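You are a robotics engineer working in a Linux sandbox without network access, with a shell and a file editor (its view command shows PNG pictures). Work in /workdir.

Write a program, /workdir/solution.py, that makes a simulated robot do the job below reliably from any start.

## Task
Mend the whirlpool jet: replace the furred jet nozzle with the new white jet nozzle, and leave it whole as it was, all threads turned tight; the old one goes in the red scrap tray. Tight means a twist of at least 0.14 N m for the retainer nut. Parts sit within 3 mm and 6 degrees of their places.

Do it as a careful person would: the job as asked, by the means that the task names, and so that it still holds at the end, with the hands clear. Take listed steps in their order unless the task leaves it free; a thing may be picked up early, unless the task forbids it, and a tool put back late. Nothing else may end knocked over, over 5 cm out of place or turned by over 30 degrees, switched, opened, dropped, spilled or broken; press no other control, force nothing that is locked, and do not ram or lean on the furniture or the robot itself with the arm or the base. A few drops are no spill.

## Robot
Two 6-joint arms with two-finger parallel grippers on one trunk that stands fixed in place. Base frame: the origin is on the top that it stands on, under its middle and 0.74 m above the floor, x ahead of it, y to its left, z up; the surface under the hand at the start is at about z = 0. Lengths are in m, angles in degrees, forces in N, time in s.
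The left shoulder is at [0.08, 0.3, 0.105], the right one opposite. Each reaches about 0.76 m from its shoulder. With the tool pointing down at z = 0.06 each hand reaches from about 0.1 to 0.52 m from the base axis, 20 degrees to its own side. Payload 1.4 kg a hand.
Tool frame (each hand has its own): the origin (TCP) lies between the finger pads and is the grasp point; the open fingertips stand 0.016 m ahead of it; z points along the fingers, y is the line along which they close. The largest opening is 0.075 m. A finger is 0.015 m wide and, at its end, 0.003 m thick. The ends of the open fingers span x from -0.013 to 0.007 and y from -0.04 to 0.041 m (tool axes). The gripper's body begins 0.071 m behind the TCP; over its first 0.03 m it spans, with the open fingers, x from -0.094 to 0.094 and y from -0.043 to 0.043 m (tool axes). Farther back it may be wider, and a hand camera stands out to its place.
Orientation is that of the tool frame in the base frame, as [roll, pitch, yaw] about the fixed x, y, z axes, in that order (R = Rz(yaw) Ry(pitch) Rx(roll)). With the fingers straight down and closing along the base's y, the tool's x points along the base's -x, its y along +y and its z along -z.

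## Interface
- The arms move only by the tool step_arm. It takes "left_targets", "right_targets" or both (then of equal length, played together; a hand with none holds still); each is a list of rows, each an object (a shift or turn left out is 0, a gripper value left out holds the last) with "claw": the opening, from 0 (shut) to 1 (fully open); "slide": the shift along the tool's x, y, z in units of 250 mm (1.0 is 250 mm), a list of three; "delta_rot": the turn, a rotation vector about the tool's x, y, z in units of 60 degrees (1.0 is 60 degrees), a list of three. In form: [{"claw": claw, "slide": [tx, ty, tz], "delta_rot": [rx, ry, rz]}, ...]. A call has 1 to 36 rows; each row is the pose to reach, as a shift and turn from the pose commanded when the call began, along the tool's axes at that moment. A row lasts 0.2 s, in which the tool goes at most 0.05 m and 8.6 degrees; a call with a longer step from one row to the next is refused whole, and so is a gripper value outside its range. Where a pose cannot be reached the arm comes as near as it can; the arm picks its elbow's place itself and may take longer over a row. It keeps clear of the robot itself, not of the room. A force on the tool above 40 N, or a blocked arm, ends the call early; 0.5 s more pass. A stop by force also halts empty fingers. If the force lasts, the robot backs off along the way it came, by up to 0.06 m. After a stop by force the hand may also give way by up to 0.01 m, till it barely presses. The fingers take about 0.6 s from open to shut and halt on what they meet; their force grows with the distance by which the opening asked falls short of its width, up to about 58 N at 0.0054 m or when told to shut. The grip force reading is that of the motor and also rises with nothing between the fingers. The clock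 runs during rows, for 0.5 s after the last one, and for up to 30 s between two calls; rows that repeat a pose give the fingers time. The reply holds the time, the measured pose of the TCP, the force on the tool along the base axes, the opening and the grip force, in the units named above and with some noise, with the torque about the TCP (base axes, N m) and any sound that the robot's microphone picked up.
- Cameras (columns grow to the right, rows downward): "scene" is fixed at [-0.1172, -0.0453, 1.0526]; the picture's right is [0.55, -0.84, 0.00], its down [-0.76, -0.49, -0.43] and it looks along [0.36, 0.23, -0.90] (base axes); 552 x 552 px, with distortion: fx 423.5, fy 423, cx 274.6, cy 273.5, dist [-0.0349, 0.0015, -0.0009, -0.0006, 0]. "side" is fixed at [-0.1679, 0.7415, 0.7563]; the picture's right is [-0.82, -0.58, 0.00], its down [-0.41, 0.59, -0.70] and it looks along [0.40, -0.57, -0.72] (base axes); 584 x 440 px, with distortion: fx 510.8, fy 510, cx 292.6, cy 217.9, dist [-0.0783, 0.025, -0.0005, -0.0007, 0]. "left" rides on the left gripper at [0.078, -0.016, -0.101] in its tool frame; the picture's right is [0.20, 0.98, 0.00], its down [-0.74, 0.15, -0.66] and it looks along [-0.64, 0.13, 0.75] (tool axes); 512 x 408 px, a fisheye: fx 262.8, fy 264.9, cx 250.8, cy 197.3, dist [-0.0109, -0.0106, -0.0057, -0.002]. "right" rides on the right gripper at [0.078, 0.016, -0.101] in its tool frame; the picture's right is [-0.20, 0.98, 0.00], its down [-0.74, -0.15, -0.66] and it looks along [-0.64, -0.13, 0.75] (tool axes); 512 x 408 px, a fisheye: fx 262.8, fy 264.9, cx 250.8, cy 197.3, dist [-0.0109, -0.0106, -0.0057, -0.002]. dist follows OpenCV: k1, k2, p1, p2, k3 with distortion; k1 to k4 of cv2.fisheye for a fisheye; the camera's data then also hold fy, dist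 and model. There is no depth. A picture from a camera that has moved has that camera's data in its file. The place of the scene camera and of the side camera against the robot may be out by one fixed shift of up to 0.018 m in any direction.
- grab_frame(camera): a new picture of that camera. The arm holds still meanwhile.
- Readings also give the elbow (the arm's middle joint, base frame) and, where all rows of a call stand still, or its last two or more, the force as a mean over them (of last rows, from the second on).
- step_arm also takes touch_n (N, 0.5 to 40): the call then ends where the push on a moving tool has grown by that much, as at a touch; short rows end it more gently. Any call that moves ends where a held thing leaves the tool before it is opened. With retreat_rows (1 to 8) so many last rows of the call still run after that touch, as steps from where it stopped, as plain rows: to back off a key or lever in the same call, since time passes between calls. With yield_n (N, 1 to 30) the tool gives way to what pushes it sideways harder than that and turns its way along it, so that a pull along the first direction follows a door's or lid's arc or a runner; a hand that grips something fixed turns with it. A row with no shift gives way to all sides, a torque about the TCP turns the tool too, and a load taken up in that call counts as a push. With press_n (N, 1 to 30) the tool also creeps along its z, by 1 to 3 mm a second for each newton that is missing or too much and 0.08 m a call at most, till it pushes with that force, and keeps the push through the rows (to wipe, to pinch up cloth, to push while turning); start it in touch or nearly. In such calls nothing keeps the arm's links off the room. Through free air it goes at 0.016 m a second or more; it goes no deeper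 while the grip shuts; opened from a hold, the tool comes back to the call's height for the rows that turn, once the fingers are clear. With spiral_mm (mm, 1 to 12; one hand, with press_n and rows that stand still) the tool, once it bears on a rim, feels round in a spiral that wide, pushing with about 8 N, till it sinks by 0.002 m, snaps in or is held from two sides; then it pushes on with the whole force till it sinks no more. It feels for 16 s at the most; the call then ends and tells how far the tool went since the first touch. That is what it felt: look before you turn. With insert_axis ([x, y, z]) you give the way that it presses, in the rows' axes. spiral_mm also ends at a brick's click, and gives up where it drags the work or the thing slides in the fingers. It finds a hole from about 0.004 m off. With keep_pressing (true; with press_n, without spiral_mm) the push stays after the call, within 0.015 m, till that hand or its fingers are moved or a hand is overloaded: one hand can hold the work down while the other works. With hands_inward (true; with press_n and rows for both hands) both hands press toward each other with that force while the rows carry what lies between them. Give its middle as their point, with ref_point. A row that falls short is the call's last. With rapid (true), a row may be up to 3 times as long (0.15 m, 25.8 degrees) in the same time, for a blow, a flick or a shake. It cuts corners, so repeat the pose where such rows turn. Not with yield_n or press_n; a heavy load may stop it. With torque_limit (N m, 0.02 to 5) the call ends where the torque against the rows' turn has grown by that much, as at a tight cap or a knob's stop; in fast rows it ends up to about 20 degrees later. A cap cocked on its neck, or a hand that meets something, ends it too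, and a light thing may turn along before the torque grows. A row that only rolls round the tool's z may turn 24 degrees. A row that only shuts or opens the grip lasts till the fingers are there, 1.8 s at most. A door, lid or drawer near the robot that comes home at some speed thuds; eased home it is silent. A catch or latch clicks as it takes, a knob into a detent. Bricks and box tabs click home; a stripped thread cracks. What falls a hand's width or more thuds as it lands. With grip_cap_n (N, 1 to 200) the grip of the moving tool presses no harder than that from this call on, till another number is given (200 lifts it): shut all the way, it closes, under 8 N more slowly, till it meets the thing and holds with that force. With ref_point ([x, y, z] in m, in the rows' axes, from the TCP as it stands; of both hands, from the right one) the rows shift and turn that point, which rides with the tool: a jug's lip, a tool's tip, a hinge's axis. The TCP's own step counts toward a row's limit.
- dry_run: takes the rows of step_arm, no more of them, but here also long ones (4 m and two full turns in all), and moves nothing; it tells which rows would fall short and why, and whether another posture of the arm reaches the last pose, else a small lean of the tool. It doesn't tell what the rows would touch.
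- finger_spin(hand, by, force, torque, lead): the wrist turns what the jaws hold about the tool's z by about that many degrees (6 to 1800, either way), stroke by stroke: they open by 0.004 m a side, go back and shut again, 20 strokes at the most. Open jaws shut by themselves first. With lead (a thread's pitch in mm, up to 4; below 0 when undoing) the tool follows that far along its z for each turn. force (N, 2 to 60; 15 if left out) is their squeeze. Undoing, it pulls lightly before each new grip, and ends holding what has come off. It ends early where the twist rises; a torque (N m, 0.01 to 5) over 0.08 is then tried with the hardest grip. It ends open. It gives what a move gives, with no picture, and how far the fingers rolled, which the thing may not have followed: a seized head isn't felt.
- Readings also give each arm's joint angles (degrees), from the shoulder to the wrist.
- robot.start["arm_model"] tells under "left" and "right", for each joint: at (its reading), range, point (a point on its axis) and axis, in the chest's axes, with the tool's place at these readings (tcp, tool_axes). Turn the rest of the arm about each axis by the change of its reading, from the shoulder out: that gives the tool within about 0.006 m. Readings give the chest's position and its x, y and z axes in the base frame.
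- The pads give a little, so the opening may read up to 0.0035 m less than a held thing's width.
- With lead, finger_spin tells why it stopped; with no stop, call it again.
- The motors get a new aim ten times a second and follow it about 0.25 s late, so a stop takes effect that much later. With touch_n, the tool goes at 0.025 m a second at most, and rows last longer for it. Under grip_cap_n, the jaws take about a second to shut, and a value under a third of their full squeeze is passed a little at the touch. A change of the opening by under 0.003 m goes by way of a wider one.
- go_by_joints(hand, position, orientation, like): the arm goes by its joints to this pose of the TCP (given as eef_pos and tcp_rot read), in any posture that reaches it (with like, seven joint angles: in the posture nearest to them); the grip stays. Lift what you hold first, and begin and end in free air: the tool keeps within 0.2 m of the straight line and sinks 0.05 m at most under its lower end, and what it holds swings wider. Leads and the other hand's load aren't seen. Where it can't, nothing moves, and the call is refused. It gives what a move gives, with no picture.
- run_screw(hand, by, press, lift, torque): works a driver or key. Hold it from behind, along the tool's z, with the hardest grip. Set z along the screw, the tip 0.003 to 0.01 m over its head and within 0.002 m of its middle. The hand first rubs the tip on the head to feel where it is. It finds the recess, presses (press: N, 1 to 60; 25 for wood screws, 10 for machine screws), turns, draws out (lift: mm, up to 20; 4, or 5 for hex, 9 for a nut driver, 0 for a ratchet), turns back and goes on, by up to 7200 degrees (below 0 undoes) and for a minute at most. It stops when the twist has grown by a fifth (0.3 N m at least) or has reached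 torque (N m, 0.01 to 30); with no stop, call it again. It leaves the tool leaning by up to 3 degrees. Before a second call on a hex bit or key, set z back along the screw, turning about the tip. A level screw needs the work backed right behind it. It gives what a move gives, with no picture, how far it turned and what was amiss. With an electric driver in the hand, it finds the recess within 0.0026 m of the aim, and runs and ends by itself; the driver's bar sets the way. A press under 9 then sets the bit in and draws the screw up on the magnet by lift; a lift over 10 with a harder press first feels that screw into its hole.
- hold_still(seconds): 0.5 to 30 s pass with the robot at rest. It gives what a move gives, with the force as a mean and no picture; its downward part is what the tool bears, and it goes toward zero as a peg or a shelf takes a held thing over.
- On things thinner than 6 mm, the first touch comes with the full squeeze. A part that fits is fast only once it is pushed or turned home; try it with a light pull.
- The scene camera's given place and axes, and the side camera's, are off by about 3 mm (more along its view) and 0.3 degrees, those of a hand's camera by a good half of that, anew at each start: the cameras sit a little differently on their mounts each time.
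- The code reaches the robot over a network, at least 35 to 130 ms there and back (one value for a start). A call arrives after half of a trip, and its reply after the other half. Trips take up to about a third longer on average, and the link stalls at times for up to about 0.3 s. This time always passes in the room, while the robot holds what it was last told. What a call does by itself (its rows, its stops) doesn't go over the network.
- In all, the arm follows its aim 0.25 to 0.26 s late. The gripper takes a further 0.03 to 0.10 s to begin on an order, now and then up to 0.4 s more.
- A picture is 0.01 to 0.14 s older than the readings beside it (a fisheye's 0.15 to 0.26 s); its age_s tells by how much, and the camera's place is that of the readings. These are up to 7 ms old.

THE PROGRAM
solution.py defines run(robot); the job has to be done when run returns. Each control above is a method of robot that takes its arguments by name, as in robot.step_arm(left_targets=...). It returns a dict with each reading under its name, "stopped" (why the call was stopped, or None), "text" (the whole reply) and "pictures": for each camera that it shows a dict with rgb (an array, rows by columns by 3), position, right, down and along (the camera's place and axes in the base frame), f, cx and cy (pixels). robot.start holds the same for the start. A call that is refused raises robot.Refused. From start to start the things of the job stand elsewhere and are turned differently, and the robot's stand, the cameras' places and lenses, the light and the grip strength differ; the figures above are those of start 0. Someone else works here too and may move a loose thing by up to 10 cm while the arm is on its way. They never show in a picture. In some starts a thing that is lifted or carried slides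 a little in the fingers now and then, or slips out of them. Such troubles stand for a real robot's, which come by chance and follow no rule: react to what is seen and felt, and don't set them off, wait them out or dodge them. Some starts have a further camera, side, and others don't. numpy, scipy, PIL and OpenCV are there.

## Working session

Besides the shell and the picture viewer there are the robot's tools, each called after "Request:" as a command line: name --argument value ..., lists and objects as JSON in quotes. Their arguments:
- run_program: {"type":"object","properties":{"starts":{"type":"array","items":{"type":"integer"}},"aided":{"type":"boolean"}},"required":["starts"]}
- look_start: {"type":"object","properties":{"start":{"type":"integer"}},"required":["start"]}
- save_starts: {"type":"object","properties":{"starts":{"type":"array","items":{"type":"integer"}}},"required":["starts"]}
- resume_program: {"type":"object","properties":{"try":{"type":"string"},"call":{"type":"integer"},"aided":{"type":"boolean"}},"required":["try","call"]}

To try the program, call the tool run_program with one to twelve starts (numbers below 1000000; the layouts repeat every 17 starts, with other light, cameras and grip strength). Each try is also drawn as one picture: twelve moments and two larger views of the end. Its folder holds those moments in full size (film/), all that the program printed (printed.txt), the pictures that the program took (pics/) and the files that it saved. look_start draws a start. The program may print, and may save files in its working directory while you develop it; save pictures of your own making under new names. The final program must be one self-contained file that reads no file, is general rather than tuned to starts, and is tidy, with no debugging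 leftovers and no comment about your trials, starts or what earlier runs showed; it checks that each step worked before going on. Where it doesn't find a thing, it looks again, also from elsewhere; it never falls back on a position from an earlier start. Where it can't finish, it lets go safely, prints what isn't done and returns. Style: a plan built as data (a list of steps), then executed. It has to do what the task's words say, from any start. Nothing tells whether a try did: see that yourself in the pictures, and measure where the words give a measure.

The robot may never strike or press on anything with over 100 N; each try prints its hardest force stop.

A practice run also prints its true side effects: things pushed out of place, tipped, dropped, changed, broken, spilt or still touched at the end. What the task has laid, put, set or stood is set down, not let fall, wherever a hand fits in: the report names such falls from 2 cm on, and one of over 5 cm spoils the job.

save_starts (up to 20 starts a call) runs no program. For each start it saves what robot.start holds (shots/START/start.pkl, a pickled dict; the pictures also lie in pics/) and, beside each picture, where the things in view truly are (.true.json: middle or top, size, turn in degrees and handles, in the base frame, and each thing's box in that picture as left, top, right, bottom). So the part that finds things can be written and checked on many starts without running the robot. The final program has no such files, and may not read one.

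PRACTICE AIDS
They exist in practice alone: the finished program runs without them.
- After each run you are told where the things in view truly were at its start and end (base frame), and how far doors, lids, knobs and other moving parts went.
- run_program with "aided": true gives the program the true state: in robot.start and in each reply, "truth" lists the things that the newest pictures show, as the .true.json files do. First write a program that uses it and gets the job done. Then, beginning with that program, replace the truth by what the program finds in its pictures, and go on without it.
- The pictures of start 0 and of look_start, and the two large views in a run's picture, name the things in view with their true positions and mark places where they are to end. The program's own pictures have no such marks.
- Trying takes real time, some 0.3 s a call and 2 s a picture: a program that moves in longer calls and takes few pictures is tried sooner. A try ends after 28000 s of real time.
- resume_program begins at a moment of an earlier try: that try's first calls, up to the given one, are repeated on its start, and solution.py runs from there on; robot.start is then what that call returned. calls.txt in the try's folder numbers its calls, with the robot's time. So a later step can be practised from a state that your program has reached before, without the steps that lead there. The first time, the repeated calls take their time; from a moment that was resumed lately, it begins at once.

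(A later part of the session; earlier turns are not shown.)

```bash
cd /workdir && cat src/p5_job.py
```

```text
# ---------------------------------------------------------------- knowing where things are

ROOMY = 18 * MM             # more clearance than this is no better
CRAMPED = -5 * MM           # the hand's shape is taken generously, but less clearance than this will not do
SURVEY_HEIGHT = 0.16
ELBOW_ROOM = 0.19           # this far from its base the arm can turn its hand any way
REACH = 0.52
YAWS = np.arange(-120, 121, 10)
FOOT_HALF, FOOT_TOP = np.array([36, 100]) * MM, 8 * MM      # the plate on which an arm stands
BENCH = grid(np.arange(0.0, 0.52, 4 * MM), np.arange(-0.6, 0.6, 4 * MM), [0.0])


class Workplace:
    """The robot at the bench: what it knows of the things there, and how it looks and moves among them."""

    def __init__(self, robot):
        self.robot = robot
        self.arms = [Arm(robot, hand) for hand in ('left', 'right')]
        self.scene_shift = np.zeros(3)      # how far the scene camera is from its given place
        self.overview = []                  # the pictures from which the table is mapped
        self.table = Table([])
        self.walls = []
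        self.jet = None                     # the middle of the plate's top, as last seen
        self.level_jet = None               # the same, over all the survey's views
        self.tray = None
        self.fitted = [FURRED, NUT, RING]   # the parts on the jet
        self.places = {}                    # the poses of the loose parts
        self.held = None
        self.in_hand = None                 # the held part's pose in the tool's frame

    # ---- obstacles

    def stack(self):
        middle = self.jet[:3, 3]
        return [Block.round(middle, BOSS_RADIUS, PLATE_TOP + BOSS_HEIGHT)] + [
            Block.round(middle, part.radius, PLATE_TOP + part.seat + part.height) for part in self.fitted]

    def things(self, without=()):
        """What is known to stand on the table."""
        blocks = [Block(frame(arm.base), FOOT_HALF, FOOT_TOP) for arm in self.arms]
        if self.jet is not None:
            blocks += [Block(self.jet, PLATE_HALF, PLATE_TOP), Block(self.jet, BOARD_HALF, BOARD_TOP), *self.stack()]
        if self.tray is not None and 'tray' not in without:
            blocks.append(Block(self.tray, TRAY_HALF, TRAY_RIM))
        for part, pose in self.places.items():
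            if part not in without:
                hull = apply(pose, part.hull)
                blocks.append(Block.round(hull.mean(0), length((hull - hull.mean(0))[:, :2]).max(), hull[:, 2].max()))
        return blocks

    def blocks(self, without=()):
        mast = [Block.round(np.zeros(3), 30 * MM, 1.0), Block.round(np.zeros(3), 52 * MM, 50 * MM)]
        shoulders = [Block.round(arm.base, 45 * MM, 0.05 if 'shoulders' in without else 0.2) for arm in self.arms]
        return self.things(without) + mast + shoulders + self.walls

    def map_table(self):
        """Beyond the table's side there may be a wall."""
        self.table = Table([self.without_things(view) for view in self.overview])
        side = self.table.side(self.arm.base[1])
        self.walls = [Block(frame((side + np.sign(side)) * Y), np.ones(2), 1.0)]

    def body(self, opening=None):
        """Points on the hand and on what it holds, in the tool's frame."""
        points = self.arm.surface(self.arm.width if opening is None else opening)
        return points if self.held is None else np.vstack([points, apply(self.in_hand, self.held.hull[::3])])

    def room(self, tools, body, without=()):
        """For each pose of the tool, the least distance from the hand to an obstacle; what is unknown counts less."""
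        points = np.array([np.vstack([apply(tool, body), self.arm.motor(tool)]) for tool in tools])
        known = np.min([block.distance(points).min(-1) for block in self.blocks(without)], axis=0)
        unknown = self.table.distance(points).min(-1)
        return np.minimum(known, np.where(unknown < 0, 0.3 * unknown, unknown) + 3 * MM)

    def in_sight(self, eye, part, pose):
        """The share of the part that no other thing hides from the eye."""
        marks = apply(pose, part.hull[::5]) + 2 * MM * Z
        rays = marks[:, None] + np.linspace(0.04, 0.7, 24)[:, None] * (eye - marks)[:, None]
        return np.mean(np.min([block.distance(rays).min(-1) for block in self.things([part, 'tray'])], axis=0) > 0)

    # ---- moving

    def choose(self, tools, merits, body, without=(), rise=0.0):
        """Which of these poses of the tool is best, counting the room round the hand there and on its way up?"""
        room = np.min([self.room([shifted(tool, lift * Z) for tool in tools], body, without)
                       for lift in np.linspace(0, rise, 1 + int(rise / (25 * MM)))], axis=0)
        ranked = [index for index in np.argsort(-(merits + np.minimum(room, ROOMY))) if room[index] > CRAMPED]
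        for margin in (12 * MM, 0):
            for index in ranked:
                if self.arm.can_take(tools[index], rise, margin):
                    return index
        raise Trouble('the hand has no room there')

    def travel(self, goal, pace=25 * MM):
        """Up as far as needed, across, and down to a pose."""
        arm = self.arm
        goal = arm.eased(goal)
        stations = self.route([arm.pose, goal])
        if not arm.keeps_off_itself(*stations):
            stations = self.route([arm.pose, self.outward(arm.pose), self.outward(goal), goal])
        if stations[0][2, 3] - arm.pose[2, 3] > 3 * MM:
            self.expect(arm.line(stations[0], pace))
        for station in stations[1:]:
            self.expect(arm.swing(station, pace))
        if stations[-1][2, 3] - goal[2, 3] > 3 * MM:
            self.expect(arm.line(goal, pace))

    def outward(self, pose):
        """The pose moved away from the arm's base and the mast to where the hand can turn freely."""
        for middle in (np.zeros(3), self.arm.base):
            away = (pose[:3, 3] - middle) * [1, 1, 0]
            pose = shifted(pose, max(0, ELBOW_ROOM - length(away)) * unit(away))
        return pose

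    def route(self, poses):
        """The poses raised to the least common height at which the way between them is clear."""
        arm, body, routes = self.arm, self.body(), []
        lowest = max(pose[2, 3] for pose in poses)
        for height in np.arange(lowest, max(lowest + MM, 0.25), 8 * MM):
            stations = [arm.eased(shifted(pose, (height - pose[2, 3]) * Z)) for pose in poses]
            joints = [arm.actual.solve(pose) for pose in stations]
            tools = [arm.actual.pose(step) for a, b in zip(joints[:-1], joints[1:]) for step in np.linspace(a, b, 16)]
            over_table = min(apply(tool, body)[:, 2].min() for tool in tools)
            room = min(self.room(tools, body, ['shoulders']).min(), over_table - 32 * MM, 10 * MM)
            routes.append((room - 0.02 * height, stations))
            if room >= 10 * MM:
                break
        return max(routes, key=lambda route: route[0])[1]

    def expect(self, stopped):
        """Check that a move ran to its end and that nothing was lost on the way."""
        if self.held is not None and self.arm.width < self.held.width - 6 * MM:
            part, self.held = self.held, None
            if part not in self.fitted:
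                self.places[part] = frame((self.arm.pose @ self.in_hand)[:3, 3] * [1, 1, 0])
            raise Trouble(f'the {part.name} slipped out of the fingers')
        if stopped:
            raise Trouble(stopped)

    def rise(self, height, pace=12 * MM):
        self.expect(self.arm.line(self.arm.eased(shifted(self.arm.pose, height * Z)), pace))

    # ---- looking

    def look(self):
        """A picture of the hand's camera in which the hand and what it holds are masked."""
        view = self.arm.look()
        if self.held is not None:
            self.see_held(view)
            view.hide(apply(self.arm.pose @ self.in_hand, self.held.hull), 4)
        return view

    def look_at(self, place, heights, part=WHITE, near=None):
        """Take the hand's camera to where it would show a part at this place, if it can with the tool turned as in near."""
        arm = self.arm
        near = arm.pose if near is None else near
        tools = [frame(place * [1, 1, 0] + height * Z, downward(arm.bearing(place) + yaw)) @ frame(back * X)
                 for yaw in YAWS[::2] for back in (0, -30 * MM, 35 * MM) for height in heights]
        merits = np.array([0.03 * self.in_sight(apply(tool, arm.mount[:3, 3]), part, frame(place)) - 0.05 * tool[2, 3]
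                           - 5e-5 * length(difference(tool, near)[3:]) - 0.05 * length(tool[:2, 3] - place[:2])
                           for tool in tools])
        if self.held is None:
            arm.opening = FULL_OPENING
        tools = [arm.eased(tool) for tool in tools]
        self.travel(tools[self.choose(tools, merits, self.body(arm.opening or None))])
        return self.look()

    def look_about(self, start):
        """Pairs of pictures, the hand's and the scene camera's, that cover the table outward from a place."""
        places = patch(start * [1, 1, 0], 2 * REACH, 0.14)
        reach = length(places - self.arm.base)
        places = places[(reach > 0.1) & (reach < REACH - 0.05) & (places[:, 0] > 0.03)
                        & (self.table.read(self.table.to_beyond, places) > 0)]
        for place in sorted(places, key=lambda place: length(place - start))[:12]:
            with suppress(Trouble):
                yield [self.look_at(place, (0.13, 0.16)), self.look_from_above()]

    def look_from_above(self, pictures=None):
        picture = (pictures or self.robot.grab_frame(camera='scene')['pictures'])['scene']
        view = View(picture, shifted(View.given_pose(picture), self.scene_shift))
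        for arm in self.arms:
            arm.hide_in(view)
        return view

    def without_things(self, view, without=()):
        masked = view.copy()
        for block in self.things(without):
            masked.hide(block.hull, 2)
        return masked

    def see_held(self, view):
        pose, share = fit_part(view, self.held, self.arm.pose @ self.in_hand, (8 * MM, MM, 8 * MM), (4, 0.6, 4, 0.6, 4))
        if share > 0.45:
            self.in_hand = inverse(self.arm.pose) @ pose

    def see_jet(self, view):
        """Take the jet's pose from a picture of the hand's camera."""
        masked = view.copy()
        for block in self.stack():
            masked.hide(block.hull)
        fits = [fit_plate(masked, self.jet)]
        if fits[0][1] < 0.7:
            fits.append(find_plate(masked, self.jet[:3, 3]))
        pose, share = max(fits, key=lambda fit: fit[1])
        if share < 0.55:
            raise Trouble('the jet does not show clearly')
        self.jet = pose

    def on_jet(self, height, yaw=0.0, jet=None):
        """A frame on the jet's axis, at this height over the plate and turned by yaw from the arm's bearing."""
        jet = self.jet if jet is None else jet
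        return frame(apply(jet, height * Z), aligning(Z, jet[:3, 2]) @ turn((self.arm.bearing(jet[:3, 3]) + yaw) * Z))

    def see_fitted(self, view, part):
        """How far (mm) the part stands above its seat, how far off the axis (mm) and how tilted; None if not there."""
        seat = self.on_jet(part.seat)
        pose, share = fit_part(view, part, shifted(seat, 3 * MM * Z), (3 * MM, 3 * MM, 6 * MM), (1, 1, 4, 1.5, 1.5))
        miss = inverse(seat) @ pose
        return (miss[2, 3] / MM, length(miss[:2, 3]) / MM, angle_between(miss[:3, 2], Z)) if share > 0.4 else None

    def see_tray(self, views):
        fits = [find_rectangle(view, view.red, TRAY_HALF, 0.7 * TRAY_RIM, BENCH) for view in views]
        pose, score = max(fits, key=lambda fit: fit[1])
        if score > 0.6:
            self.tray = pose
        return score > 0.6

    def possible(self, part, places):
        """Those of the places at which the part can stand: on the table and not inside another thing."""
        aside = np.min([block.distance(places + 10 * MM * Z) for block in self.blocks([part, 'tray'])], axis=0)
        return places[np.minimum(aside, self.table.read(self.table.to_beyond, places)) > 0.2 * part.radius]

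    def likely_places(self, part, views):
        """Places where the part may stand, the likeliest first."""
        places = self.possible(part, patch(self.arm.base, REACH, 2.5 * MM))
        sightings, maps = [], []
        for view in views:
            view = self.without_things(view, [part, 'tray'])
            near = view.overlooks(places)
            scores = np.zeros(len(places))
            scores[near] = part_scores(view, part, np.eye(3), places[near])
            maps.append((view, scores.copy()))
            for _ in range(3):
                if scores.max() > 0.3:
                    sightings.append(places[scores.argmax()])
                    scores[length(places - sightings[-1]) < 25 * MM] = 0
        merits = []
        for place in sightings:
            close = length(places - place) < 12 * MM
            votes = [scores[close].max() for view, scores in maps
                     if view.sees(place + part.hull).mean() > 0.8 and view.overlooks(place)]
            merits.append((sum(votes) + 0.35) / (len(votes) + 1))
        ranked = []
        for index in np.argsort(-np.array(merits)):
            if merits[index] > 0.35 and all(length(sightings[index] - place) > 25 * MM for place in ranked):
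                ranked.append(sightings[index])
        return ranked

    def see_loose(self, view, part, reach):
        """Find the part within reach of its last known place."""
        guess = self.places[part]
        if self.in_sight(view.eye, part, guess) < 1:
            view = view.copy()
            view.hide(Block(self.jet, PLATE_HALF, PLATE_TOP).hull, 2)
        places = self.possible(part, patch(guess[:3, 3], reach, 1.5 * MM))
        scores = part_scores(view, part, guess[:3, :3], places, 2)
        if scores.max(initial=0) < 0.3:
            return False
        pose, share = fit_part(view, part, frame(places[scores.argmax()], guess[:3, :3]), (3 * MM, 3 * MM, 3 * MM),
                               (4, 4, 2.5, 1, 1))
        if share > 0.5:
            self.places[part] = frame(pose[:3, 3], guess[:3, :3])
        return share > 0.5
```

```bash
cd /workdir && cat src/p6_steps.py
```

```text
# ---------------------------------------------------------------- the steps

ATTEMPTS = 3                # at each step
STROKE = 95                 # the hand turns the nut from so far on one side to so far on the other
PITCH = 2.1 * MM
SNUG, TIGHT = 0.13, 0.42    # N m; the second is a reading, which includes the wrist's friction


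def grip_pose(part, lean=0.0):
    """The tool's pose in the frame of the part that it holds."""
    return frame(part.grasp * Z, turn(lean * Y) @ downward(0)) @ frame(-PAD * Z)


class Job(Workplace):
    """The steps of the job. Each checks its own result and raises Trouble if it may have to be done again."""

    # ---- survey

    def take(self, arm):
        self.arm = arm
        self.map_table()

    def glimpse(self, arm, swing):
        """A picture of the scene camera, taken while this arm is swung toward the middle."""
        self.take(arm)
        bearing = -swing * np.sign(arm.base[1])
        self.travel(frame(arm.base + turn(bearing * Z) @ (ELBOW_ROOM * X) + SURVEY_HEIGHT * Z, downward(bearing)))
        view = self.look_from_above()
        self.travel(arm.chain.tool)
        return view

    def jet_is_at(self, guess):
        """Look closely with the nearer hand."""
        self.take(min(self.arms, key=lambda arm: length(arm.base - guess[:3, 3])))
        view = self.look_at(guess[:3, 3], [SURVEY_HEIGHT])
        masked = view.copy()
        masked.hide(apply(guess, RING.hull), 0)
        pose, share = find_plate(masked, guess[:3, 3])
        if share > 0.55 and fit_part(view, RING, pose, (3 * MM,) * 3, (2, 2, 2, 1, 1))[1] > 0.4:
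            self.jet = pose
        else:
            self.travel(self.arm.chain.tool)
        return self.jet is not None

    def find_jet(self):
        self.overview, doubtful = [self.look_from_above(self.robot.start['pictures'])], []
        for view in chain(self.overview[:], (self.glimpse(arm, swing) for swing in (40, 65) for arm in self.arms)):
            self.overview = [view]
            guess, score = find_rectangle(view, view.pale, PLATE_HALF, PLATE_TOP, BENCH)
            if score < 0.75:
                doubtful.append((score, guess))
            elif self.jet_is_at(guess):
                return
        if not any(self.jet_is_at(guess) for _, guess in sorted(doubtful, key=lambda fit: -fit[0])):
            raise Trouble('the jet was not found')

    def survey(self):
        """Look at the jet from several sides: that tells the arm's own errors and shows the table round about."""
        arm, shots, pictures = self.arm, [], self.overview[-1:]
        middle = self.jet[:3, 3] * [1, 1, 0]
        outward = unit(middle - arm.base)
        for yaw, shift, height in [(85, 0, 0.15), (0, 0.02, 0.16), (-85, 0, 0.15), (-40, 0, 0.13), (40, 0, 0.13)]:
            self.travel(frame(middle + shift * outward + height * Z, downward(arm.bearing(middle) + yaw)))
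            view = arm.look()
            with suppress(Trouble):
                self.see_jet(view)
                shots.append((view, arm.joints, inverse(view.pose) @ self.jet))
            if abs(yaw) > 60:
                pictures.append(self.look_from_above())
        if len(shots) < 4:
            raise Trouble('the jet does not show clearly')
        self.calibrate(shots)
        for view, joints, _ in shots:
            view.pose = arm.actual.pose(joints) @ arm.mount
        places = patch(self.jet[:3, 3], 40 * MM, 2 * MM)
        pose, score = max((find_rectangle(view, view.pale, PLATE_HALF, PLATE_TOP, places) for view in pictures),
                          key=lambda fit: fit[1])
        if score > 0.5:
            self.scene_shift += self.jet[:3, 3] - pose[:3, 3]
            for view in pictures:
                view.pose = shifted(view.pose, self.jet[:3, 3] - pose[:3, 3])
        self.overview = [shot[0] for shot in shots] + pictures
        self.see_tray(self.overview)
        self.map_table()

    def calibrate(self, shots):
        """Find the camera's mount and the joints' offsets with which all pictures show the jet level and at one place."""
        arm = self.arm
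        shifts = [shift for shift in (arm.find_fingers(view) for view, *_ in shots) if shift is not None]
        if shifts:
            arm.mount = shifted(arm.mount, -np.median(shifts, axis=0))

        def unpacked(guess):
            return arm.chain.corrected(guess[:6], guess[6] * MM), frame([*guess[7:9] * MM, PLATE_TOP], turn(guess[9] * Z))

        def misses(guess):
            actual, jet = unpacked(guess)
            off = np.array([difference(jet, actual.pose(joints) @ arm.mount @ seen) for _, joints, seen in shots])
            off[:, 5] = wrapped(off[:, 5], 180)
            return np.r_[(off / [1, 1, 0.6, 0.4, 0.4, 0.4]).ravel(), guess[:7] / [0.3, 0.7, 1.5, 3, 3, 3, 3]]

        start = np.r_[np.zeros(7), self.jet[:2, 3] / MM, heading(self.jet[:3, 0])]
        arm.actual, self.jet = unpacked(least_squares(misses, start, loss='soft_l1').x)
        self.level_jet = self.jet

    def find_tray(self):
        if self.tray is None and not any(self.see_tray(views) for views in self.look_about(self.jet[:3, 3])):
            raise Trouble('the tray was not found')

    def find_spare(self, part):
        self.locate(part, [self.overview])
        self.map_table()

    # ---- gripping and letting go

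    def close_on(self, part, pose):
        """Shut the fingers on the part, which has this pose."""
        self.arm.set_fingers(0.0, 5, grip_cap_n=part.squeeze)
        if abs(self.arm.width - part.width) > 3.5 * MM:
            self.arm.set_fingers(part.opening)
            raise Trouble(f'the fingers did not close on the {part.name}')
        self.held, self.in_hand = part, inverse(self.arm.pose) @ pose

    def grasp(self, part, pose, grip):
        """Lower the open fingers round the part and shut them."""
        self.expect(self.arm.line(pose @ grip, 6 * MM))
        if difference(pose @ grip, self.arm.pose)[2] > 6:
            raise Trouble(f'the fingers do not get round the {part.name}')
        self.arm.settle(pose @ grip, MM)
        self.close_on(part, pose)

    def let_go(self):
        part, self.held = self.held, None
        self.arm.relax()
        self.arm.set_fingers(part.opening)

    def lower(self, goal, most=14 * MM):
        """Lower the held part toward where the tool has this pose, till it bears. Returns how far above it stops."""
        arm = self.arm
        aim = arm.pose[2, 3] - goal[2, 3]
        while True:
            aim = max(aim - 5 * MM, -most)
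            self.expect(arm.line(shifted(goal, aim * Z), 2.5 * MM, free=False))
            above = arm.pose[2, 3] - goal[2, 3]
            if above - aim > 2.8 * MM or aim <= -most:
                return above

    # ---- taking the jet apart

    def grip_fitted(self, part, yaw=0.0):
        arm = self.arm
        arm.opening = part.opening
        clear = part.seat + part.height - part.grasp + 14 * MM
        self.travel(self.on_jet(clear, yaw) @ grip_pose(part))
        view = self.look()
        self.see_jet(view)
        seen = self.see_fitted(view, part)
        rise = np.clip(seen[0] * MM, 0, 10 * MM) if seen and part == NUT else 0
        self.grasp(part, self.on_jet(part.seat + rise, yaw), grip_pose(part))

    def lift_off(self, part):
        """Draw the held part up off the jet."""
        below = [other for other in self.fitted if other != part]
        top = max([BOSS_HEIGHT] + [other.seat + other.height for other in below])
        goal = self.on_jet(top + 12 * MM, heading((self.arm.pose @ self.in_hand)[:3, 0]) - self.arm.bearing(self.jet[:3, 3]))
        self.expect(self.arm.line(goal @ inverse(self.in_hand), 4 * MM))
        self.fitted = below

    def pull_off(self, part):
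        if part in self.fitted:
            self.grip_fitted(part)
            self.lift_off(part)

    def stroke(self, start, end, foot, climb, step=6.5, **options):
        """Turn the tool about the jet's axis, from yaw to yaw, as if it held the nut with its foot that high."""
        shares = np.linspace(0, 1, 2 + int(abs(end - start) / step))[1:]
        return self.arm.through([self.on_jet(foot + share * climb, start + share * (end - start), self.level_jet)
                                 @ grip_pose(NUT) for share in shares], **options)

    def nut_pose(self):
        """Yaw and height over the plate of a nut in the hand's usual grip."""
        pose = self.arm.pose @ inverse(grip_pose(NUT))
        return wrapped(heading(pose[:3, 0]) - self.arm.bearing(self.level_jet[:3, 3])), pose[2, 3] - PLATE_TOP

    def regrip(self, yaw, foot):
        arm = self.arm
        self.let_go()
        self.expect(self.stroke(self.nut_pose()[0], yaw, foot, 0, 7.5))
        pose = self.on_jet(foot, yaw, self.level_jet)
        arm.settle(pose @ grip_pose(NUT), 1.5 * MM, 2)
        self.close_on(NUT, pose)

    def unscrew(self, part):
        if part not in self.fitted:
            return
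        self.grip_fitted(part, -STROKE)
        foot, climb = self.nut_pose()[1], PITCH * 2 * STROKE / 360
        for _ in range(14):
            self.expect(self.stroke(self.nut_pose()[0], STROKE, self.nut_pose()[1], climb, free=False))
            before = self.arm.pose
            self.expect(self.arm.line(shifted(before, 7 * MM * Z), 4 * MM, free=False))
            if self.arm.pose[2, 3] - before[2, 3] > 4.5 * MM:
                self.lift_off(part)
                return
            foot = min(foot + climb, part.seat + 8 * MM)
            self.regrip(-STROKE, foot)
        raise Trouble('the nut does not come off')

    # ---- loose parts

    def hover(self, part, options, merits, without=()):
        """Hold the part over the best of these poses. Returns that pose and a picture."""
        tools = [pose @ inverse(self.in_hand) for pose in options]
        pose = options[self.choose(tools, merits, self.arm.surface(part.opening), without, 0.08)]
        self.travel(shifted(pose, 32 * MM * Z) @ inverse(self.in_hand))
        return pose, self.look()

    def set_down(self, part, pose):
        """Stand the held part in the pose below it. Returns a picture of it there."""
        arm = self.arm
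        self.expect(arm.line(shifted(pose, 6 * MM * Z) @ inverse(self.in_hand), 8 * MM))
        if self.lower(pose @ inverse(self.in_hand)) > 6 * MM:
            raise Trouble(f'something is in the way of the {part.name}')
        self.places[part] = frame((arm.pose @ self.in_hand)[:3, 3] * [1, 1, 0] + pose[2, 3] * Z)
        self.let_go()
        self.rise(part.height + 15 * MM)
        view = self.look()
        if self.see_loose(view, part, 15 * MM):
            return view
        self.locate(part)
        return self.look()

    def spots(self):
        """Bare places on the table, and how good each is for parking a part."""
        spots = patch(self.jet[:3, 3] * [1, 1, 0], 0.28, 12 * MM)
        reach = length(spots - self.arm.base)
        room = np.minimum(self.table.read(self.table.to_doubtful, spots) + 15 * MM,
                          np.min([block.distance(spots) for block in self.blocks()], axis=0))
        merits = (np.minimum(room, 75 * MM) - 0.06 * length(spots - self.jet[:3, 3])
                  - np.maximum(0, 0.17 - reach) - 0.3 * np.maximum(0, reach - 0.32)
                  - 0.5 * np.maximum(0, 0.19 - length(spots))
                  - 0.4 * np.maximum(0, 0.1 - self.table.read(self.table.to_beyond, spots)))
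        best = [index for index in np.argsort(-merits) if room[index] > 45 * MM][:40]
        return spots[best], merits[best]

    def put_aside(self, part):
        self.fetch(part)
        spots, merits = self.spots()
        if not len(spots):
            raise Trouble('there is no room on the table')
        yaws = np.arange(-60, 61, 30)
        options = [frame(spot, turn((self.arm.bearing(spot) + yaw) * Z)) for spot in spots for yaw in yaws]
        self.set_down(part, self.hover(part, options, (merits[:, None] - 5e-5 * abs(yaws)).ravel())[0])

    def scrap(self, part):
        self.fetch(part)
        ways = grid(YAWS, [0, -20, 20])
        for _ in range(4):
            self.find_tray()
            if not self.see_tray([self.look_at(self.tray[:3, 3], (0.12, 0.15)), self.look_from_above()]):
                self.tray = None
                continue
            places = apply(self.tray, ways[:, 1:] * MM * Y) * [1, 1, 0] + TRAY_FLOOR * Z
            options = [frame(place, turn((self.arm.bearing(place) + yaw) * Z)) for place, yaw in zip(places, ways[:, 0])]
            pose, view = self.hover(part, options, -abs(ways) @ [5e-5, 1e-4], ['tray'])
            if in_tray(view, pose[:3, 3]):
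                break
        else:
            raise Trouble('the tray does not show clearly')
        if not in_tray(self.set_down(part, pose), self.places[part][:3, 3]):
            raise Trouble(f'the {part.name} is not in the tray')

    def plan_grip(self, part):
        """The part's pose, turned about its axis to suit the hand, and the tool's pose in its frame."""
        arm, place = self.arm, self.places[part][:3, 3]
        ways = grid(YAWS, [0, -12, 12, -24, 24])
        poses = [frame(place, turn((arm.bearing(place) + yaw) * Z)) for yaw, _ in ways]
        tools = [pose @ grip_pose(part, lean) for pose, (_, lean) in zip(poses, ways)]
        sight = [self.in_sight(apply(tool, arm.mount[:3, 3]) + 20 * MM * Z, part, poses[0]) for tool in tools]
        best = self.choose(tools, 0.006 * np.array(sight) - abs(ways) @ [3e-5, 2e-4], arm.surface(part.opening), [part], 0.06)
        return poses[best], grip_pose(part, ways[best, 1])

    def confirm(self, part):
        """Look closely whether the part stands at or near its supposed place."""
        for _ in range(2):
            near = None
            with suppress(Trouble):
                near = np.matmul(*self.plan_grip(part))
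            view = self.look_at(self.places[part][:3, 3], (0.085, 0.11, 0.14), part, near)
            if self.see_loose(view, part, 20 * MM):
                return True
            if not self.see_loose(view, part, 0.13):
                break
        return False

    def locate(self, part, pictures=()):
        """Make sure of a loose part's place; if it is not where it was, look about for it."""
        with suppress(Trouble):
            if part in self.places and self.confirm(part):
                return
        refuted = []
        last = self.places.pop(part, self.jet)[:3, 3]
        for views in chain(pictures, self.look_about(last)):
            for place in self.likely_places(part, views)[:3]:
                if all(length(place - other) > 20 * MM for other in refuted):
                    self.places[part] = frame(place)
                    with suppress(Trouble):
                        if self.confirm(part):
                            return
                    refuted.append(place)
                    del self.places[part]
        raise Trouble(f'the {part.name} was not found')

    def approach(self, part):
        """Take the open fingers to just over the part, after it if it is moved. Returns its pose and the grip."""
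        arm = self.arm
        for _ in range(4):
            self.locate(part)
            pose, grip = self.plan_grip(part)
            over = (part.height - part.grasp + 16 * MM) * Z
            arm.opening = part.opening
            self.travel(shifted(pose @ grip, over), 15 * MM)
            view = self.look()
            if self.see_loose(view, part, 10 * MM) or self.in_sight(view.eye, part, pose) < 0.7:
                if length(self.places[part][:2, 3] - pose[:2, 3]) < 6 * MM:
                    pose = frame(self.places[part][:3, 3], pose[:3, :3])
                    arm.settle(shifted(pose @ grip, over), 2 * MM, 2)
                    return pose, grip
        raise Trouble(f'the {part.name} does not stay in its place')

    def fetch(self, part):
        """Have the part in the hand."""
        if self.held != part:
            self.grasp(part, *self.approach(part))
            del self.places[part]
            self.rise(30 * MM, 8 * MM)

    # ---- putting the jet together

    def line_up(self, height, yaw):
        """Bring the held part down onto the jet's axis in short steps, looking before each, till its foot is that high."""
        self.see_jet(self.look())
        for _ in range(3):
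            for above in (9 * MM, 4 * MM, 0):
                self.expect(self.arm.line(self.on_jet(height + above, yaw) @ inverse(self.in_hand), 3 * MM))
                self.see_jet(self.look())
            miss = difference(self.arm.pose @ self.in_hand, self.on_jet(height, yaw))
            if length(miss[:2]) < 1.2 and length(miss[3:5]) < 1.5:
                break

    def insert(self, part, yaw, entry, depth, slack):
        """Carry the part over the jet and lower it, from where it enters, till its foot is down to about this depth."""
        self.fetch(part)
        top = max([BOSS_HEIGHT] + [other.seat + other.height for other in self.fitted])
        self.travel(self.on_jet(top + 14 * MM, yaw) @ inverse(self.in_hand))
        for aside in (0 * X, X, -X, Y, -Y):
            self.line_up(entry + 3 * MM, yaw)
            if self.lower(self.on_jet(depth, yaw) @ frame(1.5 * MM * aside) @ inverse(self.in_hand), 5 * MM) < slack:
                self.fitted.append(part)
                return
            self.arm.relax()
            self.expect(self.arm.line(self.on_jet(entry + 16 * MM, yaw) @ inverse(self.in_hand), 4 * MM))
        raise Trouble(f'the {part.name} does not go into its place')

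    def sits(self, part):
        """Look, from several sides if need be, whether the part sits in its place."""
        self.rise(max(0.115 - self.arm.pose[2, 3], 20 * MM))
        for yaw in (None, -50, 50):
            if yaw:
                self.travel(frame(self.jet[:3, 3] * [1, 1, 0] + 0.12 * Z, downward(self.arm.bearing(self.jet[:3, 3]) + yaw)))
            view = self.look()
            self.see_jet(view)
            seen = self.see_fitted(view, part)
            if seen and np.all(np.array(seen) < [1.8, 2.5, 5]):
                return True
        return False

    def seat(self, part):
        self.pull_off(part)
        self.insert(part, 0, BOSS_HEIGHT, part.seat, 4 * MM)
        self.let_go()
        if not self.sits(part):
            raise Trouble(f'the {part.name} does not sit in its place')

    def tighten(self):
        """Turn the nut on slowly. True once it stands against the full twist."""
        yaw, height = self.nut_pose()
        if not self.stroke(yaw, yaw - 30, height, 0, 1.2, free=False, torque_limit=2 * SNUG):
            return False
        yaw, height = self.nut_pose()
        for step in np.arange(1, 14) * 1.5:
            self.expect(self.stroke(yaw - step, yaw - step, height, 0, free=False))
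            if self.arm.twist > TIGHT:
                return True
        return False

    def screw_on(self, part):
        self.unscrew(part)
        self.insert(part, STROKE, BOSS_HEIGHT + 8 * MM, part.seat + 6 * MM, 5 * MM)
        foot, sink = part.seat + 6.5 * MM, PITCH * 2 * STROKE / 360
        for _ in range(14):
            yaw, height = self.nut_pose()
            if self.stroke(yaw, -STROKE, height - 3 * MM, -sink, free=False, torque_limit=SNUG):
                if self.nut_pose()[0] < 45 - STROKE:
                    self.regrip(20, foot)
                if self.tighten():
                    break
            else:
                foot = max(foot - sink, part.seat)
            self.regrip(STROKE, foot)
        else:
            raise Trouble(f'the {part.name} does not get tight')
        self.let_go()
        if not self.sits(part):
            raise Trouble(f'the {part.name} is tight but not home')

    def snap_on(self, part):
        arm = self.arm
        self.pull_off(part)
        self.insert(part, 0, NUT.seat + NUT.height, 3 * MM, 5 * MM)
        arm.sounds.clear()
        home = self.on_jet(part.seat) @ inverse(self.in_hand)
        for depth in np.arange(8, 29, 4) * MM:
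            self.expect(arm.through([shifted(home, -depth * Z)] * 2, free=False))
            if arm.sounds:
                break
        snapped = bool(arm.sounds)
        self.let_go()
        if not (snapped and self.sits(part)):
            raise Trouble(f'the {part.name} has not snapped home')

    # ---- after trouble, and at the end

    def back_off(self):
        """Get the hand out of whatever it was doing."""
        if self.held in self.fitted:
            self.let_go()
        self.arm.relax()
        self.arm.line(self.arm.eased(shifted(self.arm.pose, max(0, 0.135 - self.arm.pose[2, 3]) * Z)), 12 * MM)

    def give_up(self):
        """Free the hand: set what it holds down on a bare spot."""
        for _ in range(ATTEMPTS):
            with suppress(Trouble, self.robot.Refused):
                if self.held is not None:
                    self.put_aside(self.held)
                self.stand_clear()
                return
            self.back_off()

    def stand_clear(self):
        self.arm.opening = FULL_OPENING
        self.rise(max(0, SURVEY_HEIGHT - self.arm.pose[2, 3]))


# ---------------------------------------------------------------- the plan

PLAN = [
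    ('find the jet', Job.find_jet),
    ('survey the bench', Job.survey),
    ('find the scrap tray', Job.find_tray),
    ('find the white nozzle', Job.find_spare, WHITE),
    ('pull the trim ring off', Job.pull_off, RING),
    ('put the trim ring aside', Job.put_aside, RING),
    ('unscrew the retainer nut', Job.unscrew, NUT),
    ('put the retainer nut aside', Job.put_aside, NUT),
    ('take the furred nozzle out', Job.pull_off, FURRED),
    ('put the furred nozzle in the scrap tray', Job.scrap, FURRED),
    ('seat the white nozzle', Job.seat, WHITE),
    ('screw the retainer nut on tight', Job.screw_on, NUT),
    ('snap the trim ring on', Job.snap_on, RING),
    ('stand clear', Job.stand_clear),
]


def attempt(job, title, step, *parts):
    for _ in range(ATTEMPTS):
        try:
            step(job, *parts)
            return True
        except (Trouble, job.robot.Refused) as trouble:
            print(f'{title}: {trouble}')
            job.back_off()
    return False


def run(robot):
    job = Job(robot)
    for index, entry in enumerate(PLAN):
        if not attempt(job, *entry):
            job.give_up()
            print('not done: ' + '; '.join(title for title, *_ in PLAN[index:]))
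            return
```

```bash
cd /workdir && ls; ls dev; cat dev/lib.py dev/mk.sh dev/trace.py dev/harness.py dev/ev.py dev/lg.sh dev/tru.py dev/multi.py dev/ed.py
```

```text
__pycache__
data
dev
pics
runs
shots
solution.py
src
start0
v
ba0.pkl
ba0.py
base0.py
cam.py
chain.py
core1.py
e1.py
e10.py
e11.py
e12.py
e13.py
e2.py
e3.py
e4.py
e5.py
e6.py
e7.py
e8.py
e9.py
ed.py
ev.py
harness.py
kin.py
lg.sh
lib.py
ls_pics.py
mk.sh
mont.py
moves.pkl
moves.py
multi.py
pf.py
plot.py
replay.py
show.py
src_before_018
tr.sh
trace.py
tru.py
import sys,pickle,json,glob,time,os
for f in sorted(glob.glob('/workdir/src/p*.py')): exec(compile(open(f).read(),f,'exec'))
np.set_printoptions(precision=2,suppress=True,linewidth=190)
sys.path.insert(0,'/workdir/dev'); from mont import mont
class Fake:
    def __init__(s,st): s.start=st
def shot(k):
    st=pickle.load(open(f'/workdir/shots/{k}/start.pkl','rb')); T={}
    for cam in ['scene','side','left','right']:
        f=f'/workdir/shots/{k}/pics/000_{cam}.true.json'
        if os.path.exists(f):
            j=json.load(open(f)); j=j if isinstance(j,list) else [v for v in j.values() if isinstance(v,list)][0]
            for t in j: T[t['name']]=t
    return st,T
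def load(run):
    """Job after the survey, rebuilt from the recorded pictures with the present code."""
    d=pickle.load(open('/workdir/data/%s.pkl'%run.replace('_','_start'),'rb'))
    job=Job(Fake(d['start'])); rs=[r for r in d['recs'] if r['title'].startswith('survey') and r['camera']!='side'][:7]
    q=list(rs); a=job.arm
    class Rb:
        def grab_frame(s,camera): r=q.pop(0); assert r['camera']==camera; return {'pictures':{camera:r['picture']}}
    def travel(*x): a.joints=q[0]['joints']; a.width=q[0]['width']
    job.overview=[job.look_from_above(d['start']['pictures'])]; job.robot=a.robot=Rb(); job.travel=travel; job.jet=rs[0]['jet']; job.survey(); del job.travel
    a.keeps_off_itself=lambda *p: True
    return job,d
class OnePic:
    def __init__(s,r,start): s.r=r; s.start=start
    def grab_frame(s,camera): return {'pictures':{camera:s.r['picture']}}
PARTS={p.name:p for p in (RING,NUT,FURRED,WHITE)}
TRUE={'trim ring':'chrome trim ring','retainer nut':'retainer nut','furred nozzle':'furred jet nozzle','white nozzle':'white jet nozzle'}
def view_of(job,r):
    a=job.arm; a.joints=r['joints']; a.width=r['width']; a.robot=OnePic(r,None)
    if r['camera']=='left': return a.look()
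    return job.look_from_above({'scene':r['picture']})
def true_of(r,name):
    for t in r['truth'] or []:
        if t['name']==TRUE.get(name,name): return t
def bgr(v): return np.ascontiguousarray(np.clip(v.rgb,0,255).astype(np.uint8)[...,::-1])
def to_mine(job,d):
    t=true_of(next(r for r in d['recs'] if true_of(r,'trim ring')),'trim ring'); b=job.arm.base
    a=heading(job.level_jet[:3,3]-b)-heading(np.array(t['centre'])-b); R=turn(a*Z)
    F=frame(b-R@b,R); return shifted(F,(job.level_jet[:3,3]-apply(F,t['centre']))*[1,1,0])
#!/bin/bash
# usage: mk.sh RESUME [extra files]
r=${1:-None}; shift; cd /workdir/dev; { cat ../src/p*.py "$@"; cat trace.py; echo "RESUME=$r"; cat harness.py; } > ../solution.py; python3 -m py_compile ../solution.py

# ---- development tracing ----
np.set_printoptions(precision=1,suppress=True,linewidth=220)
_SHORT={'white jet nozzle':'W','chrome trim ring':'R','furred jet nozzle':'F','retainer nut':'N','red scrap tray':'T','seat ring':'S'}
def _fmt(x):
    if isinstance(x,Part): return x.name
    if isinstance(x,View): return 'view'
    if isinstance(x,np.ndarray) and x.shape==(4,4): return '<%s z%s y%.0f>'%(x[:3,3]*1000,np.degrees(x[:2,2]),heading(x[:3,0]))
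    if isinstance(x,np.ndarray): return str(x*1000) if x.size<=3 else '..'
    if isinstance(x,(float,np.floating)): return '%.3g'%x
    if isinstance(x,(tuple,list)): return '('+', '.join(_fmt(y) for y in x[:5])+')'
    return str(x)
def _wrap(owner,name,before=False,after=None,args=True):
    f=owner[name] if isinstance(owner,dict) else getattr(owner,name)
    def g(*a,**k):
        b=a if isinstance(owner,dict) else a[1:]
        if before: print('==',name,_fmt(b) if args else '')
        r=f(*a,**k)
        if after: after(name,a,k,r)
        return r
    if isinstance(owner,dict): owner[name]=g
    else: setattr(owner,name,g)
def _play(n,a,k,r):
    s=a[0]; o=s.reply; h=s.hand
    ex=[l for l in o['text'].split('\n') if not l.startswith(('t:','left_','right_','chest','left joints','right joints'))]
    print('  mv t%.0f n%d'%(o['t'],len(a[1])),_fmt(s.pose),'lag',a[1][-1]-s.joints,'F',np.array(o.get(h+'_mean force',o[h+'_force'])),'Tz %.2f w %.1f'%(o[h+'_torque'][2],o[h+'_grip_width']*1000),ex or '')
def _truth(n,a,k,r):
    o=REC.calls[-1][2]
    print('  look',' '.join('%s%s/%.0f/%.0f'%(_SHORT[t['name']],np.round(np.array(t['centre'])*1000).astype(int),t['yaw'],t['tilt']) for t in o.get('truth',[]) if t['name'] in _SHORT))
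_res=lambda n,a,k,r: print('  ',n,_fmt([x for x in a if isinstance(x,Part)]),'->',_fmt(r))
_wrap(Arm,'play',after=_play); _wrap(Arm,'look',after=_truth); _wrap(Arm,'find_fingers',after=_res)
for _n in ['fit_part','find_plate','in_tray']: _wrap(globals(),_n,after=_res)
_wrap(Workplace,'see_jet',after=lambda n,a,k,r:print('   jet',_fmt(a[0].jet),'held',_fmt(inverse(a[0].jet)@a[0].arm.pose@a[0].in_hand) if a[0].held else ''))
_wrap(Workplace,'see_held',after=lambda n,a,k,r:print('   in_hand',_fmt(a[0].in_hand)))
_wrap(Workplace,'see_tray',after=lambda n,a,k,r:print('   tray',r,_fmt(a[0].tray)))
_wrap(Arm,'keeps_off_itself',after=lambda n,a,k,r:r or print('   DRY',REC.calls[-1][2]['text'][:90]))
for _n in ['see_fitted','likely_places']: _wrap(Workplace,_n,after=_res)
for _n in ['lower','plan_grip','tighten','confirm','sits']: _wrap(Job,_n,after=_res)
def _step(t,f):
    def g(job,*p):
        global JOB
        JOB=job; print('=====',t); r=f(job,*p)
        if 'survey' in t: print('   offsets',job.arm.chain.home-job.arm.actual.home,'jet',_fmt(job.jet),'mount',_fmt(job.arm.mount),job.scene_shift*1000,'wall',job.walls[0].pose[1,3]-1)
        return r
    return g
PLAN=[(s[0],_step(s[0],s[1]),*s[2:]) for s in PLAN]

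# ---- development harness ----
import pickle as _pk, sys as _sys, traceback as _tb
class _Rec:
    def __init__(s,robot,past):
        s.robot=robot; s.Refused=robot.Refused; s.past=past; s.calls=[past[0] if past else ('start',{},robot.start)]; s.start=s.calls[0][2]
    def __getattr__(s,name):
        def f(**kw):
            i=len(s.calls)
            if i<len(s.past):
                if s.past[i][0]!=name: raise RuntimeError('replay differs at %d: %s %s'%(i,name,s.past[i][0]))
                o=s.past[i][2]
            else: o=getattr(s.robot,name)(**kw)
            s.calls.append((name,kw,o)); return o
        return f
_run=run
def run(robot):
    global REC
    past=_pk.load(open('/workdir/runs/%s/calls.pkl'%RESUME[0],'rb'))[:RESUME[1]+1] if RESUME else []
    REC=r=_Rec(robot,past); out=_sys.stdout; f=open('log.txt','w',buffering=1)
    class W:
        new=True
        def write(s,t):
            if s.new and t: f.write('[%d] '%(len(r.calls)-1))
            f.write(t); s.new=t.endswith('\n')
        def flush(s): pass
    _sys.stdout=W()
    try: _run(r)
    except Exception: _tb.print_exc(file=f); _tb.print_exc(limit=-2,file=out)
    finally:
        _sys.stdout=out; f.close(); _pk.dump(r.calls,open('calls.pkl','wb'))
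# ev.py RUNPREFIX : troubles, events and final truth of each try
import pickle,glob,sys,re,numpy as np
S={'white jet nozzle':'W','chrome trim ring':'R','furred jet nozzle':'F','retainer nut':'N','red scrap tray':'T'}
for d in sorted(glob.glob('/workdir/runs/%s_*'%sys.argv[1]),key=lambda s:int(s.split('start')[1])):
    try: c=pickle.load(open(d+'/calls.pkl','rb'))
    except Exception: print('##',d[14:],'no calls'); continue
    log=open(d+'/log.txt').read().split('\n'); last={}; ev=[]
    for i,(n,k,o) in enumerate(c):
        for t in o.get('truth',[]):
            if 'centre' in t and t['name'] in S:
                p=np.array(t['centre']); q=last.get(t['name'])
                if q is not None and np.linalg.norm(p-q[0])>0.012 and p[2]<0.03 and q[0][2]<0.03: ev.append('%s moved@%d'%(S[t['name']],i))
                if t['tilt']>15 and (q is None or q[1]<=15): ev.append('%s tilt%d@%d'%(S[t['name']],t['tilt'],i))
                last[t['name']]=(p,t['tilt'])
    T=[o['t'] for _,_,o in c if 't' in o][-1]
    print('##',d[14:],'calls',len(c),'t%.0f'%T,'lower',' '.join('%.0f'%(1000*float(l.split('->')[1])) for l in log if ' lower ' in l),'|',' '.join(ev))
    for l in log:
        if re.match(r'\[\d+\] [a-z]',l) or 'Error' in l: print('    ',l[:150])
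        elif re.search('leant|stopped in|out of reach',l): print('    ',l.split(']')[0]+']',re.sub(r'.*? w [\d.]+ ','',l)[:150]) if 'twist' not in l and 'torque' not in l else None
#!/bin/bash
# lg.sh run from to
awk -F'[][]' -v n=${2:-0} -v m=${3:-99999} '$2+0>=n && $2+0<=m || $2==""' /workdir/runs/${1%/}/log.txt | sed "s/'//g; s/  */ /g; s/, /,/g; s/\[ /[/g; s/ \]/]/g; s/\. / /g; s/\.\]/]/g"
import pickle,sys
c=pickle.load(open('/workdir/runs/%s/calls.pkl'%sys.argv[1].replace('_','_start'),'rb')); last=None; out=[]
for i in range(int(sys.argv[3]),min(len(c),int(sys.argv[4])+1)):
    for t in c[i][2].get('truth',[]):
        if sys.argv[2] in t['name'] and 'centre' in t:
            s='%d,%d,%d/%d/%d'%(*[round(1000*x) for x in t['centre']],t['yaw'],t['tilt'])
            if s!=last: out.append('[%d]%s'%(i,s))
            last=s
print(' '.join(out))
import pickle,sys,numpy as np,cv2,glob
sys.path.insert(0,'/workdir/dev')
from mont import mont
# multi.py cols scale crop|- run:idx ...   (idx: last picture at or before the call)
cols=int(sys.argv[1]); S=float(sys.argv[2]); crop=None if sys.argv[3]=='-' else [int(x) for x in sys.argv[3].split(',')]
ims=[]; cache={}
for a in sys.argv[4:]:
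    r,i=a.split(':'); i=int(i); r=r.replace('_','_start')
    if r not in cache: cache={r:pickle.load(open('/workdir/runs/%s/calls.pkl'%r,'rb'))}
    c=cache[r]
    while not c[i][2].get('pictures'): i-=1
    m=list(c[i][2]['pictures'].values())[0]['rgb'][...,::-1]
    if crop: m=m[crop[1]:crop[3],crop[0]:crop[2]]
    m=cv2.resize(m,None,fx=S,fy=S,interpolation=cv2.INTER_CUBIC if S>1 else cv2.INTER_AREA); cv2.putText(m,a.split(':')[0]+':%d'%i,(5,18),0,0.55,(0,255,255),2); ims.append(m)
mont(ims,'/workdir/v/a.png',cols,1.0)
def edit(p,pairs):
    p='/workdir/'+p; s=open(p).read()
    for a,b in pairs:
        if isinstance(a,tuple):
            i=s.index(a[0]); j=s.index(a[1],i) if a[1] else len(s); s=s[:i]+b+s[j:]
        else:
            assert s.count(a)==1,(p,a,s.count(a)); s=s.replace(a,b)
    open(p,'w').write(s)
```

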